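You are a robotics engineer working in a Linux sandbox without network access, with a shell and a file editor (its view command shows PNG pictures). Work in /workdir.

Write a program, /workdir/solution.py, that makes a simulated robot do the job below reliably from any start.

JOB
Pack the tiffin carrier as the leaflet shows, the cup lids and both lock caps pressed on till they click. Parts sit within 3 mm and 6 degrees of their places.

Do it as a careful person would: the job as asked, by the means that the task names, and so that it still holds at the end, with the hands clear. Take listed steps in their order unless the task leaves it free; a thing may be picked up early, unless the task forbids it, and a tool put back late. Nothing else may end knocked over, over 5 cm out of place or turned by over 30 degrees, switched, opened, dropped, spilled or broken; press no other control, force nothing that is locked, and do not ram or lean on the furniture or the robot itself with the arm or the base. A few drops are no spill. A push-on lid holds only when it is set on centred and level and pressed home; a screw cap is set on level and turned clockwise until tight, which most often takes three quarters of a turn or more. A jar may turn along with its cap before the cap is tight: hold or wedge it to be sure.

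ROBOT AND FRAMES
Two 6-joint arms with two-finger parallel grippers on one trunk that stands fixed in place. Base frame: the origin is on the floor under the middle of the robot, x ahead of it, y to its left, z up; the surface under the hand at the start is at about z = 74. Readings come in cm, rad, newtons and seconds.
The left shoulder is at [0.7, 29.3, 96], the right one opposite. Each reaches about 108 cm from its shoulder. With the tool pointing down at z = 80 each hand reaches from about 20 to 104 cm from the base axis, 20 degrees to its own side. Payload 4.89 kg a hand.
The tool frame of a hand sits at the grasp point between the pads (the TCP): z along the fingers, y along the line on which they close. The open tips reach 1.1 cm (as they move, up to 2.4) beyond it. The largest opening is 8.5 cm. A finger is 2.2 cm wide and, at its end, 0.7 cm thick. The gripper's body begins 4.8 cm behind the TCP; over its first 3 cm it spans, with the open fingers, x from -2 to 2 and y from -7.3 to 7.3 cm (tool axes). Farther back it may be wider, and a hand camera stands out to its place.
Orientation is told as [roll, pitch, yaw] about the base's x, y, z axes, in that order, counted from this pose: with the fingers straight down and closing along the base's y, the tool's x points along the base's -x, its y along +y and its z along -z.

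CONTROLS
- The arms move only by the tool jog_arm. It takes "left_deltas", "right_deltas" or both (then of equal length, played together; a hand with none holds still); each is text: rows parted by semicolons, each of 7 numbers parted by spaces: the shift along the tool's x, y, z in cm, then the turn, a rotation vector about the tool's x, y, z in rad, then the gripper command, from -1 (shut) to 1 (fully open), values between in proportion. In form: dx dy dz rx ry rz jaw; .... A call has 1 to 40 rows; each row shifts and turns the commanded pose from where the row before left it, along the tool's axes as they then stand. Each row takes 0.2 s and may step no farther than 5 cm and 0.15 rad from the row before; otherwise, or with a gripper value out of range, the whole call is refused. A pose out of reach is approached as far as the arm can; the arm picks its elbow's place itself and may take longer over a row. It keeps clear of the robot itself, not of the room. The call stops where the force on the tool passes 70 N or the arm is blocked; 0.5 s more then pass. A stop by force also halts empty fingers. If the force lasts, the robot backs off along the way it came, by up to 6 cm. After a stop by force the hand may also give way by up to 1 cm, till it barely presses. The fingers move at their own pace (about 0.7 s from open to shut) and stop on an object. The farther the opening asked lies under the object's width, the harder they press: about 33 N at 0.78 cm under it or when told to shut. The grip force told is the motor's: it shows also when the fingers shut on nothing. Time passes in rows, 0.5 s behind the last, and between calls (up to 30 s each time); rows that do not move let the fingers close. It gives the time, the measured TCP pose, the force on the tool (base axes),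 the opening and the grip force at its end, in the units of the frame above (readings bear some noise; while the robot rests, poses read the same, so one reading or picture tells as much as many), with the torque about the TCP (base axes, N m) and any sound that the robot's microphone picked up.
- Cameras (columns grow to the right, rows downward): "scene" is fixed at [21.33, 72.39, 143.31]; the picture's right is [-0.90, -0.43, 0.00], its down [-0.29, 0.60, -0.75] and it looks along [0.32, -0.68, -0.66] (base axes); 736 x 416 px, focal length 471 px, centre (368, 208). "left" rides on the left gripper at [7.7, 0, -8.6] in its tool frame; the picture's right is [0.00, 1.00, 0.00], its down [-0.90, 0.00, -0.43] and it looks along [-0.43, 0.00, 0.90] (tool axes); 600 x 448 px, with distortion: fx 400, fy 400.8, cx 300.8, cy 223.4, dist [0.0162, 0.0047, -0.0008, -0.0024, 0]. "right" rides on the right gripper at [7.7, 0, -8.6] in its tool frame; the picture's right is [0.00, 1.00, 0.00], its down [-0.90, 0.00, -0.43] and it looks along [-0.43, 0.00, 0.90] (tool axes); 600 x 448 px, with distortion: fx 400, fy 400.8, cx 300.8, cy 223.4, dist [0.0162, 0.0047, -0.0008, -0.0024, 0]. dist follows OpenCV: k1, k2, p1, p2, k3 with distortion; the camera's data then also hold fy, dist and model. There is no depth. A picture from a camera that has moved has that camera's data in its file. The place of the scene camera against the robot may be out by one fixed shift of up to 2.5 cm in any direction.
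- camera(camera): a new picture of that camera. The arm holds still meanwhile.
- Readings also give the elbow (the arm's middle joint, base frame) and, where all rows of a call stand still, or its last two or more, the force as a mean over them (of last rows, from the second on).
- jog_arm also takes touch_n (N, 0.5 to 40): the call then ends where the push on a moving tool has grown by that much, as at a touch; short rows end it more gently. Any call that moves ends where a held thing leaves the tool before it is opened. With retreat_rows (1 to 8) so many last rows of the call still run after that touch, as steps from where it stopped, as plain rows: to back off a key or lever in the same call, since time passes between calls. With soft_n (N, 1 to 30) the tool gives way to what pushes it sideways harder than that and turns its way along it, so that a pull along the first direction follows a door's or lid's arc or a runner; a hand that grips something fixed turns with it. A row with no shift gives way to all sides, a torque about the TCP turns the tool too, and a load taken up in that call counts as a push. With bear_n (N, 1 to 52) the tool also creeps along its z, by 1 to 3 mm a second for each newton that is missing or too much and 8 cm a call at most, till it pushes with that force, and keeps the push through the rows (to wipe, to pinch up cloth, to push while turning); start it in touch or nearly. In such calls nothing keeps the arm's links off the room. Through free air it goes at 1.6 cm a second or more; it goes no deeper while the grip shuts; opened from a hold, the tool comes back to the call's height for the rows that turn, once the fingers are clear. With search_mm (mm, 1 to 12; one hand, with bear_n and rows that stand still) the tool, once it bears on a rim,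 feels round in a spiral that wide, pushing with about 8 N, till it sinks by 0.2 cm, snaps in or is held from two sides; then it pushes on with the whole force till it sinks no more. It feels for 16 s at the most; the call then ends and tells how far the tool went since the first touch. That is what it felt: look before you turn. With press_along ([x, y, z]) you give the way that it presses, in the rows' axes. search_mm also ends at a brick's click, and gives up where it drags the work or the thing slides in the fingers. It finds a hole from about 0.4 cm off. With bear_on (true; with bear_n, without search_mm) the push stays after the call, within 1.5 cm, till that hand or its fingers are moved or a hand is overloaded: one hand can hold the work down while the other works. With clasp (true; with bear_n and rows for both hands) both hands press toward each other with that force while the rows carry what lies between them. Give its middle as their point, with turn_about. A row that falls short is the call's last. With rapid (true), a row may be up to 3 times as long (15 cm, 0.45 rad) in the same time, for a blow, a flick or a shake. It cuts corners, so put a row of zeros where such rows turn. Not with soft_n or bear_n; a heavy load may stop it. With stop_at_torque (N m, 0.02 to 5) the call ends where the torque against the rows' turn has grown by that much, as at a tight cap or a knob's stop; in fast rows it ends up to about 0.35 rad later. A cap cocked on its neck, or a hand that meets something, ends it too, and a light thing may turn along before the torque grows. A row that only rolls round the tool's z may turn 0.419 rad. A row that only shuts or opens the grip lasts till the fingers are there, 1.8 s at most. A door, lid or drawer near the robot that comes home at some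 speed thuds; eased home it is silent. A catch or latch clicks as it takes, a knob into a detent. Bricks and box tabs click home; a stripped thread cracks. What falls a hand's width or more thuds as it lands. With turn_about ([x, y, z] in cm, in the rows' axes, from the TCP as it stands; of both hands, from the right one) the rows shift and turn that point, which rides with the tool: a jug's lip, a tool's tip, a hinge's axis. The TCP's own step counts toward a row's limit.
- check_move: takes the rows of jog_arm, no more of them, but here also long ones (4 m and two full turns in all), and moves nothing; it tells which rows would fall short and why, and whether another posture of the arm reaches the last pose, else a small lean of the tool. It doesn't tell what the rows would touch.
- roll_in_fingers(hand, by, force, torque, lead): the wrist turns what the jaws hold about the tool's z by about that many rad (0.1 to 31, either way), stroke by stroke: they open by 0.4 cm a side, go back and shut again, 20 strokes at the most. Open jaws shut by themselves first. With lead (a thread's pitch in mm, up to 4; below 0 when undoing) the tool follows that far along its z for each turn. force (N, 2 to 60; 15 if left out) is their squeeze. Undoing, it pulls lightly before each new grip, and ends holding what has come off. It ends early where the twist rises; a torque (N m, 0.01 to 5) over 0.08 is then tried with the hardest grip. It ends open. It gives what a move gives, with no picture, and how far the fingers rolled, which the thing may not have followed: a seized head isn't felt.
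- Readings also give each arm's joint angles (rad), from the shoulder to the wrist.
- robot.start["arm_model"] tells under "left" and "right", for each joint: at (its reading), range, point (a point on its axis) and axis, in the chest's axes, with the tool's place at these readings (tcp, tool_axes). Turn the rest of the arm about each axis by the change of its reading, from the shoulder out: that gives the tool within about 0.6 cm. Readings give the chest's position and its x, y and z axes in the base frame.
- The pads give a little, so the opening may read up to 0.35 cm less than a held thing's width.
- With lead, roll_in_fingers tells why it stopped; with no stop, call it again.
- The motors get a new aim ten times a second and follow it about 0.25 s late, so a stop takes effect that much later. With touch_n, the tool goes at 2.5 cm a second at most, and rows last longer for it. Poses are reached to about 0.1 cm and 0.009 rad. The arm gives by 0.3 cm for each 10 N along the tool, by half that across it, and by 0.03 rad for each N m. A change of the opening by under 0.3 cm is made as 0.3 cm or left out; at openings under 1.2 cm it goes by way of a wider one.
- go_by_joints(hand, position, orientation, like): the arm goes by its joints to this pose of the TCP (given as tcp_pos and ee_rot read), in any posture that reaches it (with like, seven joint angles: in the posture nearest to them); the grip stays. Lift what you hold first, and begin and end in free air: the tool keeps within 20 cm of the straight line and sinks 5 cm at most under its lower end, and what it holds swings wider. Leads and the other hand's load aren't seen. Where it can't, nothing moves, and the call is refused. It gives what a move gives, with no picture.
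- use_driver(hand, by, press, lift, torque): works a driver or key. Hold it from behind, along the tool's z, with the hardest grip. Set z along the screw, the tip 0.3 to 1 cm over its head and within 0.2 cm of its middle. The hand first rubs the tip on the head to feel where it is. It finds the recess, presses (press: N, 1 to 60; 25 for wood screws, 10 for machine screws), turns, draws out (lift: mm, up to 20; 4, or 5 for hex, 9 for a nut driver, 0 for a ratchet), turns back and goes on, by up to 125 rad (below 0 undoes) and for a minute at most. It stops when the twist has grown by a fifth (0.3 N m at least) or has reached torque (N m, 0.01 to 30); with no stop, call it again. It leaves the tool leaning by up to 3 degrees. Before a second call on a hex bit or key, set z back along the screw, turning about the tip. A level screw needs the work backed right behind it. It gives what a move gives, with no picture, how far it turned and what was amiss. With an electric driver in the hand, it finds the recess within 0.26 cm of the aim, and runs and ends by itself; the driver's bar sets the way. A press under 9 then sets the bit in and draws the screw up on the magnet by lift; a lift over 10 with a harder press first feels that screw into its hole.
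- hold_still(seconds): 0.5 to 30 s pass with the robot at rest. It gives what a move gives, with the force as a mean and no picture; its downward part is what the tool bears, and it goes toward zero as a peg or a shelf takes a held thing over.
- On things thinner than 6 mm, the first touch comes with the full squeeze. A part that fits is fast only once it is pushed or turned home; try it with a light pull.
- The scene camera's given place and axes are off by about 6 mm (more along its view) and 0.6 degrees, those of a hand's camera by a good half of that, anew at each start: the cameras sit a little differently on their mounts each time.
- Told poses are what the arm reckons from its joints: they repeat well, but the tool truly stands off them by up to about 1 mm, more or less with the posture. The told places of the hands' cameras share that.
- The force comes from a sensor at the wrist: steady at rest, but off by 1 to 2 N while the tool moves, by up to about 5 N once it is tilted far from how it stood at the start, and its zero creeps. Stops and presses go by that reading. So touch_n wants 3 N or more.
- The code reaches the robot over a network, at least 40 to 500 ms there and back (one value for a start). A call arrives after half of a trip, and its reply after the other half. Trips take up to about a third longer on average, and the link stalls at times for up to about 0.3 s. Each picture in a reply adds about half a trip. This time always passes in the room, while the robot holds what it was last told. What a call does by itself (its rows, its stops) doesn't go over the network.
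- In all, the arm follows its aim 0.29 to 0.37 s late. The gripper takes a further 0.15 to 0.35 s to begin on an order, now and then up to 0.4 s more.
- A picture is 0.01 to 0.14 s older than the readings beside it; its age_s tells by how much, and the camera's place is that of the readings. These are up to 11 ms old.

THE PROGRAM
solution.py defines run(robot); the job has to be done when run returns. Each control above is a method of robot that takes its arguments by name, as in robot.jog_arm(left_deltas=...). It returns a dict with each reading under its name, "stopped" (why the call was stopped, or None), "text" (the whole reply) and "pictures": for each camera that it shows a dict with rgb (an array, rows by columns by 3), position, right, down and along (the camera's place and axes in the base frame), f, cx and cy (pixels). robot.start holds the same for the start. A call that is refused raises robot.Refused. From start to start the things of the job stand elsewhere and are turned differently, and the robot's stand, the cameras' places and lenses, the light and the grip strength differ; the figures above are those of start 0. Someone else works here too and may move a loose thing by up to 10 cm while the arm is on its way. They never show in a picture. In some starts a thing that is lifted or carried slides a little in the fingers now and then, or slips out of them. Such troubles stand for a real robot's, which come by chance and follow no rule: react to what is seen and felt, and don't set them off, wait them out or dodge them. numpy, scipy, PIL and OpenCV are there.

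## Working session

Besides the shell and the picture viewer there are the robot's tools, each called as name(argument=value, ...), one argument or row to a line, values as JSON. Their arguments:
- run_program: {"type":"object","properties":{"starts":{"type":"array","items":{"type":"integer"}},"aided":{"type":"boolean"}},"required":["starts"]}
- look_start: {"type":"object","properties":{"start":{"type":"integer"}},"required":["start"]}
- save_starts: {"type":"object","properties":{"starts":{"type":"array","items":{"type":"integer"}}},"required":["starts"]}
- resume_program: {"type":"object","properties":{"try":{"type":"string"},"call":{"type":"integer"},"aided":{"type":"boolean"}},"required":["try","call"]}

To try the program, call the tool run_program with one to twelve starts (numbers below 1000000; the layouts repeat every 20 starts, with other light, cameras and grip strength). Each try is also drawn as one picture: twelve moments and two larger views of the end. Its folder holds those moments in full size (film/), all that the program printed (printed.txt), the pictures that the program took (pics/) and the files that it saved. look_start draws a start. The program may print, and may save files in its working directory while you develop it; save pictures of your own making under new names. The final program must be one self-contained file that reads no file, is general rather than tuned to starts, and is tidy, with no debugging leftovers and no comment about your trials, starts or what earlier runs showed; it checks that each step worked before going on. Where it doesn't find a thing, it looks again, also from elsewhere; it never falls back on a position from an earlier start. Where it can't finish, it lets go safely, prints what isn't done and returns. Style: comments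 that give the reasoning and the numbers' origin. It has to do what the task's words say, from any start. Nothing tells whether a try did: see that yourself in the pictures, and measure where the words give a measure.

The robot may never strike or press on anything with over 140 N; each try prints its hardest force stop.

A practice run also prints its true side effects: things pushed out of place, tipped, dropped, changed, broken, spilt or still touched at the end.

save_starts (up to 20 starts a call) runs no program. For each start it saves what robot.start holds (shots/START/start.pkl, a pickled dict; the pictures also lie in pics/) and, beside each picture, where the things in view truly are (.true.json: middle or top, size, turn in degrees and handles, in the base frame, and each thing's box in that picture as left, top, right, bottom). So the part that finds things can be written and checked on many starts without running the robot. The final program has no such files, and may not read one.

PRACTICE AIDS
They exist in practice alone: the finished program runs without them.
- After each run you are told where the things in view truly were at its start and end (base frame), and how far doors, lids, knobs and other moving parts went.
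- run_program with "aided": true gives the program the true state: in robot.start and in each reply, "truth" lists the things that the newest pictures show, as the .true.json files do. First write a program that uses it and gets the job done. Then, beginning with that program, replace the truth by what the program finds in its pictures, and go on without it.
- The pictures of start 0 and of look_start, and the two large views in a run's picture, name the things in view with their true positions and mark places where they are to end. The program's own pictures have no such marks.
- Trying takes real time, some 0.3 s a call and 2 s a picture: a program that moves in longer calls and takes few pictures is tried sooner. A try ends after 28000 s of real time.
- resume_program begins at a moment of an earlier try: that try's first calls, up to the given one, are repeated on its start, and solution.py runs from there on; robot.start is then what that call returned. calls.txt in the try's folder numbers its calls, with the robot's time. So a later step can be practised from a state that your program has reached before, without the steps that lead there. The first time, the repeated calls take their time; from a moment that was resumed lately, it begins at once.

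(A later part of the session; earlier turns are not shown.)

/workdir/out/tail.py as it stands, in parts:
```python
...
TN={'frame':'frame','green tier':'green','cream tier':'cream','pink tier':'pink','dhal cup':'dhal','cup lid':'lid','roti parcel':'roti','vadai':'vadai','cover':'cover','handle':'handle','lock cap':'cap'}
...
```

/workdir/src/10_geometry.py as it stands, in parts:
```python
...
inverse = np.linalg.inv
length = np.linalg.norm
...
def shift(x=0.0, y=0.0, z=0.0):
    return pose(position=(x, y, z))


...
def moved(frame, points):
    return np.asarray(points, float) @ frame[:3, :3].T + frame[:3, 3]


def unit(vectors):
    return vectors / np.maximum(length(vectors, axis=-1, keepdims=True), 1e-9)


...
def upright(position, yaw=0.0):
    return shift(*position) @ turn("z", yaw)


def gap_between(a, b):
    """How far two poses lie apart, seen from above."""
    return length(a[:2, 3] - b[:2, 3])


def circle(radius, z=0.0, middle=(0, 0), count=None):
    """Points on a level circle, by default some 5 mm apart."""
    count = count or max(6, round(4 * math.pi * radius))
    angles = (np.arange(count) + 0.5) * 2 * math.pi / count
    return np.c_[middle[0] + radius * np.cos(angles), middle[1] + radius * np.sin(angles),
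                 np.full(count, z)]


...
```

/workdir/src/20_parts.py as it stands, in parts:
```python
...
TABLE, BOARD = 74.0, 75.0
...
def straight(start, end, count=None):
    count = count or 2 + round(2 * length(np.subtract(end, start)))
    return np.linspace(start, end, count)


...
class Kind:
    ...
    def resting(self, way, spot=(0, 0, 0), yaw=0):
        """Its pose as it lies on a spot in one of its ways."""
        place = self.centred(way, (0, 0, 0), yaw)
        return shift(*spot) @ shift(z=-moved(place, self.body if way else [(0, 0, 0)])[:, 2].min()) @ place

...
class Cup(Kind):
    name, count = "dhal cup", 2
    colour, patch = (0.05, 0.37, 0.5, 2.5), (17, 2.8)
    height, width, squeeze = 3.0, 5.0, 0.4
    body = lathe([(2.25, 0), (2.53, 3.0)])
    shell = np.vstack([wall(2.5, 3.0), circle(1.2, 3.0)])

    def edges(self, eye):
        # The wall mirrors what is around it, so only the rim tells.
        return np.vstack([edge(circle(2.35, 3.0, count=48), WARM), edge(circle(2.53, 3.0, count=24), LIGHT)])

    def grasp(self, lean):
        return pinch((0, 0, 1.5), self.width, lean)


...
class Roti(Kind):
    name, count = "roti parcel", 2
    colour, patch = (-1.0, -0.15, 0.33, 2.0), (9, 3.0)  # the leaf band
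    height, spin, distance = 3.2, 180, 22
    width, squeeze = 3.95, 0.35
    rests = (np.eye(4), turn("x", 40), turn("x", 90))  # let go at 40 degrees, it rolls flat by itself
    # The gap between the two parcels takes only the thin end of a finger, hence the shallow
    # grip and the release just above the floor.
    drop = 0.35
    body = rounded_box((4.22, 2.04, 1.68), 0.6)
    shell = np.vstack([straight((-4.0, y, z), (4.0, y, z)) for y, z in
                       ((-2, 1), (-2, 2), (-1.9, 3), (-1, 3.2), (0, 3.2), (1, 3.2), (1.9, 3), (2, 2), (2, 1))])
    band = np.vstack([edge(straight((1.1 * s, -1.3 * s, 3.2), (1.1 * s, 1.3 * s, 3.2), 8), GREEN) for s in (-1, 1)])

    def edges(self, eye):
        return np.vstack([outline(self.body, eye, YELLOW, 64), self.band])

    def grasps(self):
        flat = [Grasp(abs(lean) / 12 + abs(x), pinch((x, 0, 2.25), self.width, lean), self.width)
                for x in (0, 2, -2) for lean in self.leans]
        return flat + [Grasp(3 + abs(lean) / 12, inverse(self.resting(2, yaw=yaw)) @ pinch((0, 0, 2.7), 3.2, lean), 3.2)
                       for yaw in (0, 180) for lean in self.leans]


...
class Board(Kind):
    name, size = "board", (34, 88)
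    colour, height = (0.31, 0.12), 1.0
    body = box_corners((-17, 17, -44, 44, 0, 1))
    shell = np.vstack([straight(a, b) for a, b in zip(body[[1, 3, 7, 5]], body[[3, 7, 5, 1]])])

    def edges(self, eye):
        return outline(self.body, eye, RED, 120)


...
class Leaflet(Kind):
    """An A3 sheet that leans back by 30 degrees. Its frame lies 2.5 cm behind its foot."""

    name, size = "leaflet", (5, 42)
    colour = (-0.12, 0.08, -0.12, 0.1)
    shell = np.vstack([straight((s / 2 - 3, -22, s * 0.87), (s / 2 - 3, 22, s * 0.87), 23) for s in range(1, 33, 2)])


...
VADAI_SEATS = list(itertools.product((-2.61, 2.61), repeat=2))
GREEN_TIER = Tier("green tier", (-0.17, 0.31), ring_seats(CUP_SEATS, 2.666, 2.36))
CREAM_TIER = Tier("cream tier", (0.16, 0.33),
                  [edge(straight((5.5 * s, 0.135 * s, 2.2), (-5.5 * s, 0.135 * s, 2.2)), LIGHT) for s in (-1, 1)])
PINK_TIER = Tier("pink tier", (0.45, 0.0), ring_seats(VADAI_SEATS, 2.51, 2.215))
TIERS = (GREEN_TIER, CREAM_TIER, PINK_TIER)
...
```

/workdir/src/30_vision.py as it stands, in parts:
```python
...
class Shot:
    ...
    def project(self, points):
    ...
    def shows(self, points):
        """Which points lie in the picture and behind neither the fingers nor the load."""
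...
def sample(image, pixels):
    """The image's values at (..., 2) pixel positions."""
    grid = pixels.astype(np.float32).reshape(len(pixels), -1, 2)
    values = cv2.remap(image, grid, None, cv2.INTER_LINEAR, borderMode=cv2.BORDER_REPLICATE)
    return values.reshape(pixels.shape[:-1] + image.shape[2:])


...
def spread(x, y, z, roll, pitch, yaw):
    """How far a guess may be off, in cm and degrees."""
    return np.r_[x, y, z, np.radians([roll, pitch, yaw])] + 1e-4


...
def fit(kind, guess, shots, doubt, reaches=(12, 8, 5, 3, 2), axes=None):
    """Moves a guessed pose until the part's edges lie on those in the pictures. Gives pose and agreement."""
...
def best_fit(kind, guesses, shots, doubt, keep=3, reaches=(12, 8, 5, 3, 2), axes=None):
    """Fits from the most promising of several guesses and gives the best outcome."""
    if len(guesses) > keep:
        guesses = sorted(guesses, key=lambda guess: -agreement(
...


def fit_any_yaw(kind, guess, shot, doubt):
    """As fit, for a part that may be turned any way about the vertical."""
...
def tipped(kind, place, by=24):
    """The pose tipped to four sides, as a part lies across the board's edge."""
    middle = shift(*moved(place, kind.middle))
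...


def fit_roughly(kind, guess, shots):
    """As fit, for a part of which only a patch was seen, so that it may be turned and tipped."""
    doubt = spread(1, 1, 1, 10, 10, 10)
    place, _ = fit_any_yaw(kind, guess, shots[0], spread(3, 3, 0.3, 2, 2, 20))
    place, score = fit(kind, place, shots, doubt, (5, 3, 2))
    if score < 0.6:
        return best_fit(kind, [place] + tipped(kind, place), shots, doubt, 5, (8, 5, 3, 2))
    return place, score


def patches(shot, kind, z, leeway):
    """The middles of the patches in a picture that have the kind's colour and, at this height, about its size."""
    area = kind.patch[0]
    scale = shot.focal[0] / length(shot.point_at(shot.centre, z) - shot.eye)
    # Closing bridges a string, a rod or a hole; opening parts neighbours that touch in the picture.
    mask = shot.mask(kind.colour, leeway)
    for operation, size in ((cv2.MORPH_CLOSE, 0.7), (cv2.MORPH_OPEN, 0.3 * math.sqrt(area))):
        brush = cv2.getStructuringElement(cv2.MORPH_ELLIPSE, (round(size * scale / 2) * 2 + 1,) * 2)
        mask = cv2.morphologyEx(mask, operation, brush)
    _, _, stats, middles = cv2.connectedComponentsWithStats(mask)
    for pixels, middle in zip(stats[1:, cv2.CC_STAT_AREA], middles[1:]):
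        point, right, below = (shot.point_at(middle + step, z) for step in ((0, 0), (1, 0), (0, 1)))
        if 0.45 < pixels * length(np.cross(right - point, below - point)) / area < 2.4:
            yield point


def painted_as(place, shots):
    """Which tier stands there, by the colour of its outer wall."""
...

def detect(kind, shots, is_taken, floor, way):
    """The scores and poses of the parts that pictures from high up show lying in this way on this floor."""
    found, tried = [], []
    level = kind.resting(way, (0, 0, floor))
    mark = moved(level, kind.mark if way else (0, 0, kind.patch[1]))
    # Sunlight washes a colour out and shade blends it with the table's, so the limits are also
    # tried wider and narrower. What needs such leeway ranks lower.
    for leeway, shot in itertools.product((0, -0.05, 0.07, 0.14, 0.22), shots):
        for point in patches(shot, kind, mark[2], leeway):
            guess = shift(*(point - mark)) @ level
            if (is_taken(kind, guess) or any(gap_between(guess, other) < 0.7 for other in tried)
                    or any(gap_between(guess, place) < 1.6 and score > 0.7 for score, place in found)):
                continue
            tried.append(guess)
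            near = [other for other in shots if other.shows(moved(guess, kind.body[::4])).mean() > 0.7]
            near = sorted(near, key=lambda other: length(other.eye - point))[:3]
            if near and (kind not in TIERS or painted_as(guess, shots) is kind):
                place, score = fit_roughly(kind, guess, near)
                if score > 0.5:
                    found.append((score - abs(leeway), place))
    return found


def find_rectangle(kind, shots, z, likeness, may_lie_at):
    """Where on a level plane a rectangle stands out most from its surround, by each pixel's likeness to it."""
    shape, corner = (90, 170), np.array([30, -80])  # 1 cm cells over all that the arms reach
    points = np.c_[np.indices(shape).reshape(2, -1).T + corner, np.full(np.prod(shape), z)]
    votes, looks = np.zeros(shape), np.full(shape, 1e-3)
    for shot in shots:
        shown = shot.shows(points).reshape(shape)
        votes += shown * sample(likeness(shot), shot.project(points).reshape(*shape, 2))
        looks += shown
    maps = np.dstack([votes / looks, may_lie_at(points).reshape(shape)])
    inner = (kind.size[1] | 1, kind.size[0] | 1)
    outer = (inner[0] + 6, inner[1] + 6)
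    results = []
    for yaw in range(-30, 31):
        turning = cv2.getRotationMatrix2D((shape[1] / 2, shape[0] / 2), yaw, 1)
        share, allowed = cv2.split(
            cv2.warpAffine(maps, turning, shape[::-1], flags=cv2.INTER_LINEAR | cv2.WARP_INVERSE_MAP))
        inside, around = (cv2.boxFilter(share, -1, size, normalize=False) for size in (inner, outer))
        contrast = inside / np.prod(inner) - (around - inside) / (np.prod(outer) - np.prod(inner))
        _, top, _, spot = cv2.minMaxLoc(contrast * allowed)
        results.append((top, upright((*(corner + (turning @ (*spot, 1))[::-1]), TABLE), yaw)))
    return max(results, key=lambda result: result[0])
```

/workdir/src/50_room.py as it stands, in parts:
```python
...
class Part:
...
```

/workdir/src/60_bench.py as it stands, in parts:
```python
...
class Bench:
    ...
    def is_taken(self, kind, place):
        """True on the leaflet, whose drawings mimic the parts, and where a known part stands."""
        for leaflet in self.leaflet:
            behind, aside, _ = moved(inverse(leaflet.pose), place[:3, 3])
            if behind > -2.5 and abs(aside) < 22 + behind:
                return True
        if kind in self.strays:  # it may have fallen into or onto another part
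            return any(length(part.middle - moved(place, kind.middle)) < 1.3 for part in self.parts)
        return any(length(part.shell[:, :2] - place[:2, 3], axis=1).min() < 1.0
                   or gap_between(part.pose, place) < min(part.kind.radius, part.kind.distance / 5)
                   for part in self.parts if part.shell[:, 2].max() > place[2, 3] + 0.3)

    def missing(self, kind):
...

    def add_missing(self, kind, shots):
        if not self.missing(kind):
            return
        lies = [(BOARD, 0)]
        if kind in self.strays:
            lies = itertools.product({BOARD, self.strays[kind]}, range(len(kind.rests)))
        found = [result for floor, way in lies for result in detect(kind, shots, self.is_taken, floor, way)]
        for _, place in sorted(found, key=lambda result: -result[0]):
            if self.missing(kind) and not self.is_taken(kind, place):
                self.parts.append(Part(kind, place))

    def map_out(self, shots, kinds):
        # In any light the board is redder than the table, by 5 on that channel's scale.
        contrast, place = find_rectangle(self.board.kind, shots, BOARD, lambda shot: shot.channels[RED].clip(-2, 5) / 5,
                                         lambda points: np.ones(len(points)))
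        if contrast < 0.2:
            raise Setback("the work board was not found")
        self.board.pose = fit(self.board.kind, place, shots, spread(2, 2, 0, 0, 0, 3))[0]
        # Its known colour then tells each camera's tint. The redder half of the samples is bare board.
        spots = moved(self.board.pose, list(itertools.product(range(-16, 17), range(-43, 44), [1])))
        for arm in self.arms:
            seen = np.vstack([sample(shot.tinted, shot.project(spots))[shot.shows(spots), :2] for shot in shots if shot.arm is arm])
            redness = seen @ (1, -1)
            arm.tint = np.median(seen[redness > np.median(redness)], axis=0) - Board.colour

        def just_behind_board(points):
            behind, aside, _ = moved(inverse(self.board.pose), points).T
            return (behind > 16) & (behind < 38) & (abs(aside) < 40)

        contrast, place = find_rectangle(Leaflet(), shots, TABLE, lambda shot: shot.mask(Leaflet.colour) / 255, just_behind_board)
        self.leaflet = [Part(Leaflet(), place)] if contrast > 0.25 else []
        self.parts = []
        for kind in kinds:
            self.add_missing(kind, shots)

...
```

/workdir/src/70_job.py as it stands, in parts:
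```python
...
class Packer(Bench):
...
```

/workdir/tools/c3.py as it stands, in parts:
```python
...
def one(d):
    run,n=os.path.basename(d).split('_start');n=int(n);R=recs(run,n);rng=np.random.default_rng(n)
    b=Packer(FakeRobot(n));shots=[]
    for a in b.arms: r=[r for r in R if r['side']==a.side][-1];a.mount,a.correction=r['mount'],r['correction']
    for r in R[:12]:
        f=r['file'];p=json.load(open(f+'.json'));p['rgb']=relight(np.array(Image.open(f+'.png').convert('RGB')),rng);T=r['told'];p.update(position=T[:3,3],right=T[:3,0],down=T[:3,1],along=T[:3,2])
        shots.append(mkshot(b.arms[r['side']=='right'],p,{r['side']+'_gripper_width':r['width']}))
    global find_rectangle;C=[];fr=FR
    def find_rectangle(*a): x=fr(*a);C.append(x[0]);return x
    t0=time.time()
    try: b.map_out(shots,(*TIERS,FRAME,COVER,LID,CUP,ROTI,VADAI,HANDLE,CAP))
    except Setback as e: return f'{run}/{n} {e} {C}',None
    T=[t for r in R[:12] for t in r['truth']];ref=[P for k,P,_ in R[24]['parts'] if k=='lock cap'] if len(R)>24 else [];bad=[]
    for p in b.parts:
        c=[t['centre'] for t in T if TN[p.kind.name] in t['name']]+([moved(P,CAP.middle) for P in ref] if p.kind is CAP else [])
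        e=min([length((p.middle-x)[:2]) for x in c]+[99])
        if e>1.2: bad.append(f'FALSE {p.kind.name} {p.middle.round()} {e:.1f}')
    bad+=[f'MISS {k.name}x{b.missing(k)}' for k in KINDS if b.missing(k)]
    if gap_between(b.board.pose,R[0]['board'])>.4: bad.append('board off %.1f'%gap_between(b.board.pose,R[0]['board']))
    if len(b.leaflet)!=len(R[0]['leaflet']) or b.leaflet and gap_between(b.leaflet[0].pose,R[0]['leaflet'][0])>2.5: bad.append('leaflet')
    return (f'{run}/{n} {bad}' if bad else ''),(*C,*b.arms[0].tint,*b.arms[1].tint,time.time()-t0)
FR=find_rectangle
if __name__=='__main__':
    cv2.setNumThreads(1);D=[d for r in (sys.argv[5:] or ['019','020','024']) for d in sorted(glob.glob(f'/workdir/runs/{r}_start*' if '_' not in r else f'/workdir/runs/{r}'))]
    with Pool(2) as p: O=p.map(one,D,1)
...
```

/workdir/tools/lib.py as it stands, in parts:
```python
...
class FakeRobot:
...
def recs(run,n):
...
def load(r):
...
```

View /workdir/out/m1.png

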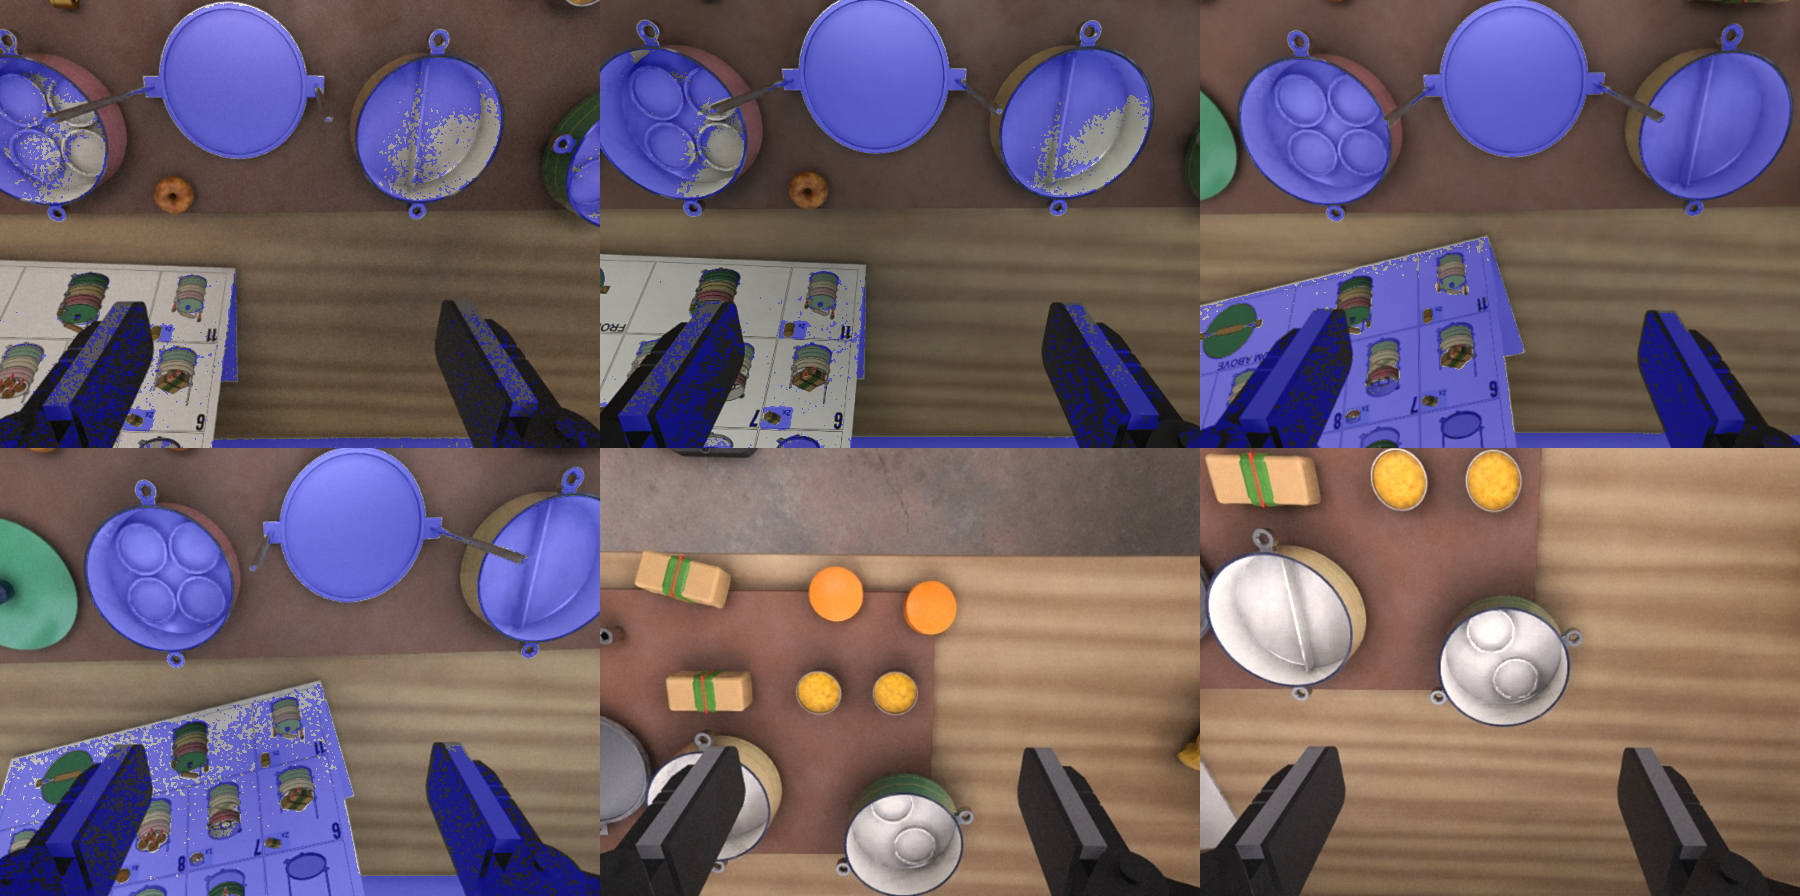

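```bash
cd /workdir && cat > tools/c4.py <<'E'
import sys;sys.argv=['','1','0','0','0']
exec(open('/workdir/tools/c3.py').read().replace("__main__","x"))
SP={'frame':(circle(4,1.3),9.45),'green tier':(circle(5.5,.5),2.6),'pink tier':(circle(5.5,.5),2.6),'dhal cup':(circle(1.2,2.8),1.5),'cup lid':(circle(1.5,1.6),.8),'vadai':(circle(1.3,2.1),1.1),'cover':(circle(4,1),1.65),
 'roti parcel':(np.array([(x,y,3.2) for x in(-.7,.7) for y in(-1,0,1)]),1.6),'handle':(straight((-2.5,0,7.3),(2.5,0,7.3)),3.85)}
def two(d):
    run,n=os.path.basename(d).split('_start');n=int(n);R=recs(run,n);S=[load(r) for r in R[:12]];b=Packer(FakeRobot(n));out=[]
    for s in S:
        a=b.arms[s.arm.side=='right'];q=[r for r in R if r['side']==a.side][-1];a.mount,a.correction=q['mount'],q['correction'];s.arm=a
    b.map_out(S,())
    def add(k,s,P,ok=None):
        ok=s.shows(P) if ok is None else ok&s.shows(P)
        if ok.sum()>=min(8,len(P)): out.append((k,n,*np.median(sample(s.tinted,s.project(P[ok])),0),*s.arm.tint))
    for s,r in zip(S,R):
        for L in R[0]['leaflet']: add('leaflet',s,moved(L,straight((0,-18,0),(0,18,0))))
        add('table',s,moved(b.board.pose,straight((20,20,0),(20,44,0))));add('table',s,moved(b.board.pose,straight((-19,-40,0),(-19,40,0))))
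        for t in r['truth']:
            for k,(pts,h) in SP.items():
                if TN[k] in t['name'] and t['tilt']<5:
                    P=moved(upright(np.array(t['centre'])-(0,0,h),t['yaw']),pts)
                    if s.shows(P).all(): add(k,s,P)
            for k in TIERS:
                if TN[k.name] in t['name']:
                    P=circle(6.8,.4)+t['centre'];add('paint '+k.name,s,P,(unit(circle(6.8))*unit(s.eye-P)).sum(1)>.25)
    return out
cv2.setNumThreads(1);D=[d for r in ['019','020','024'] for d in sorted(glob.glob(f'/workdir/runs/{r}_start*'))]
with Pool(2) as p: O=sum(p.map(two,D,1),[])
for k in sorted({o[0] for o in O}):
    v=np.array([o[2:] for o in O if o[0]==k]);c=v[:,:2]-v[:,3:5]
    print(f'{k:17s}{len(v):4d} raw sd',v[:,:2].std(0).round(3),'cor sd',c.std(0).round(3),'rg',np.percentile(c[:,0],[0,3,50,97,100]),'gb',np.percentile(c[:,1],[0,3,50,97,100]))
E
python tools/c4.py
```

```text
cover             111 raw sd [0.08 0.04] cor sd [0.09 0.03] rg [-0.61 -0.57 -0.4  -0.26 -0.24] gb [0.12 0.12 0.18 0.24 0.26]
cup lid           157 raw sd [0.1  0.13] cor sd [0.11 0.14] rg [0.14 0.21 0.51 0.59 0.6 ] gb [0.35 0.46 0.8  0.94 0.97]
dhal cup          222 raw sd [0.06 0.15] cor sd [0.06 0.15] rg [0.06 0.11 0.29 0.34 0.35] gb [0.52 0.63 1.02 1.18 1.21]
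frame             164 raw sd [0.03 0.02] cor sd [0.02 0.02] rg [-0.04 -0.03  0.01  0.05  0.06] gb [-0.11 -0.09 -0.05 -0.01 -0.01]
green tier         76 raw sd [0.03 0.02] cor sd [0.02 0.02] rg [-0.01 -0.01  0.03  0.05  0.06] gb [-0.04 -0.02  0.01  0.04  0.05]
handle            136 raw sd [0.03 0.03] cor sd [0.03 0.02] rg [0.12 0.17 0.25 0.28 0.3 ] gb [0.23 0.27 0.32 0.35 0.36]
leaflet           187 raw sd [0.03 0.02] cor sd [0.03 0.02] rg [-0.06  0.    0.05  0.09  0.1 ] gb [-0.03 -0.01  0.03  0.07  0.09]
paint cream tier  212 raw sd [0.05 0.04] cor sd [0.04 0.04] rg [0.1  0.13 0.21 0.26 0.29] gb [0.27 0.29 0.37 0.45 0.49]
paint green tier  167 raw sd [0.09 0.07] cor sd [0.09 0.07] rg [-0.45 -0.36 -0.09  0.01  0.03] gb [-0.14  0.26  0.35  0.46  0.47]
paint pink tier   210 raw sd [0.04 0.06] cor sd [0.03 0.06] rg [0.33 0.4  0.47 0.53 0.54] gb [-0.07 -0.05  0.03  0.15  0.2 ]
pink tier         121 raw sd [0.03 0.02] cor sd [0.01 0.01] rg [0.   0.01 0.04 0.07 0.07] gb [-0.04 -0.02  0.    0.03  0.03]
roti parcel       245 raw sd [0.06 0.08] cor sd [0.06 0.07] rg [-0.53 -0.52 -0.45 -0.29 -0.21] gb [0.38 0.46 0.69 0.76 0.78]
table             376 raw sd [0.04 0.05] cor sd [0.04 0.05] rg [0.01 0.05 0.18 0.23 0.24] gb [-0.01  0.04  0.22  0.24  0.25]
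vadai             353 raw sd [0.03 0.07] cor sd [0.02 0.06] rg [0.36 0.42 0.47 0.51 0.52] gb [0.44 0.45 0.58 0.68 0.74]
```

```bash
cd /workdir && python - <<'E'
def sub(f,a,b,n=1):
    s=open(f).read();assert s.count(a)==n,(f,a,s.count(a));open(f,'w').write(s.replace(a,b))
V='src/30_vision.py'
s=open(V).read()
a=s.index('def fit_roughly(');b=s.index('def patches(')
s=s[:a]+s[b:]
a=s.index('def detect(');b=s.index('def find_rectangle')
s=s[:a]+'''def detect(kind, shots, is_taken, floor, way, leeway):
    """The scores and poses of the parts that pictures from high up show lying in this way on this floor."""
    found, tried, doubt = [], [], spread(1, 1, 1, 10, 10, 10)
    level = kind.resting(way, (0, 0, floor))
    mark = moved(level, kind.mark if way else (0, 0, kind.patch[1]))
    for point in (point for shot in shots for point in patches(shot, kind, mark[2], leeway)):
        guess = shift(*(point - mark)) @ level
        if is_taken(kind, guess) or any(gap_between(guess, other) < 0.7 for other in tried):
            continue
        tried.append(guess)
        near = [shot for shot in shots if shot.shows(moved(guess, kind.body[::4])).mean() > 0.7]
        near = sorted(near, key=lambda shot: length(shot.eye - point))[:3]
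        if not near or (kind in TIERS and painted_as(guess, shots) is not kind):
            continue
        place, _ = fit_any_yaw(kind, guess, near[0], spread(3, 3, 0.3, 2, 2, 20))
        place, score = fit(kind, place, near, doubt, (5, 3, 2))
        if score < 0.6:
            place, score = best_fit(kind, [place] + tipped(kind, place), near, doubt, 5, (8, 5, 3, 2))
        found.append((score, place))
    return found


'''+s[b:]
open(V,'w').write(s)
B='src/60_bench.py'
s=open(B).read()
a=s.index('    def add_missing');b=s.index('    def map_out')
s=s[:a]+'''    def add_missing(self, kind, shots):
        lies, found = [(BOARD, 0)], []
        if kind in self.strays:
            lies = list(itertools.product({BOARD, self.strays[kind]}, range(len(kind.rests))))
        # Sunlight washes a colour out and shade blends it with the table's, so till the parts are
        # found for sure, the limits are also tried narrower and wider. Such finds count for less.
        for leeway, least in ((0, 0.75), (-0.05, 0.7), (0.07, 0.7), (0.14, 0.65), (0.22, 0.5)):
            if self.missing(kind):
                found += [(score - abs(leeway), place) for floor, way in lies
                          for score, place in detect(kind, shots, self.is_taken, floor, way, leeway)]
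            for score, place in sorted(found, key=lambda result: -result[0]):
                if score > least and self.missing(kind) and not self.is_taken(kind, place):
                    self.parts.append(Part(kind, place))

'''+s[b:]
open(B,'w').write(s)
sub(B,'''        """True on the leaflet, whose drawings mimic the parts, and where a known part stands."""
''','''        """True far off the board, on the leaflet, whose drawings mimic the parts, and where a known part stands."""
        if (abs(moved(inverse(self.board.pose), place[:3, 3])[:2]) > np.divide(Board.size, 2) + 22).any():
            return True
''')
sub('src/20_parts.py',"colour, height = (0.31, 0.12), 1.0","colour, height = (0.28, 0.12), 1.0")
sub('src/20_parts.py',"colour = (-0.12, 0.08, -0.12, 0.1)","colour = (-0.12, 0.13, -0.12, 0.14)")
E
export OMP_NUM_THREADS=1 OPENBLAS_NUM_THREADS=1; time python tools/c3.py 1 0 0 0; time python tools/c3.py 2.2 0.12 0.1 0 024 019
```

```text
32 contrast board, leaflet, tints, time
 [[ 0.6   0.41 -0.04 -0.06 -0.05 -0.07  5.98]
 [ 0.68  0.48  0.    0.    0.   -0.01  8.57]
 [ 0.72  0.59  0.09  0.08  0.07  0.03 12.58]]
024/12 ['MISS cup lidx1', 'MISS handlex1']
024/15 ['MISS cup lidx1', 'MISS handlex1']
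024/18 ['MISS cup lidx2', 'MISS vadaix2', 'MISS handlex1']
024/29 ['MISS cup lidx1']
024/33 ['MISS cup lidx2', 'MISS handlex1', 'leaflet']
024/39 ['FALSE handle [50.  9. 79.] 1.5']
024/40 ['MISS cup lidx2', 'MISS vadaix2', 'MISS handlex1']
019/0 ['MISS handlex1']
019/9 ['MISS cup lidx2', 'MISS vadaix1', 'MISS handlex1']
20 contrast board, leaflet, tints, time
 [[ 0.62  0.24  0.07  0.03  0.07  0.03  6.58]
 [ 0.71  0.46  0.1   0.1   0.11  0.1  12.82]
 [ 0.79  0.59  0.18  0.18  0.16  0.13 23.99]]
real	2m26.264s
user	4m41.701s
sys	0m0.503s

real	2m38.711s
user	4m53.799s
sys	0m0.727s
```

```bash
cd /workdir; ls; ls src dev tools; wc -l src/*
```

```text
bak
dev
lg.sh
mk.sh
out
pics
runs
shots
solution.py
src
start0
tools
dev:
capx.py
drops.py
looks.py
survey.py
trace.py

src:
00_head.py
10_geometry.py
20_parts.py
30_vision.py
40_arm.py
50_room.py
60_bench.py
70_job.py

tools:
ba.py
c1.py
c2.py
c3.py
c4.py
chk.py
colstat.py
crop.py
dump.py
e1.py
e2.py
e3.py
e4.py
e5.py
e6.py
e7.py
e8.py
explib.py
g1.py
g2.py
g3.py
g4.py
lib.py
mont.py
mosaic.py
ov.py
plan_view.py
route.py
t1.py
t10.py
t11.py
t12.py
t13.py
t14.py
t15.py
t16.py
t17.py
t18.py
t19.py
t2.py
t20.py
t21.py
t22.py
t3.py
t4.py
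t5.py
t6.py
t7.py
t8.py
t9.py
t_detect.py
t_map.py
t_plan.py
t_plan2.py
vis0.py
   10 src/00_head.py
   89 src/10_geometry.py
  401 src/20_parts.py
  273 src/30_vision.py
  195 src/40_arm.py
  127 src/50_room.py
  318 src/60_bench.py
  403 src/70_job.py
 1816 total
```

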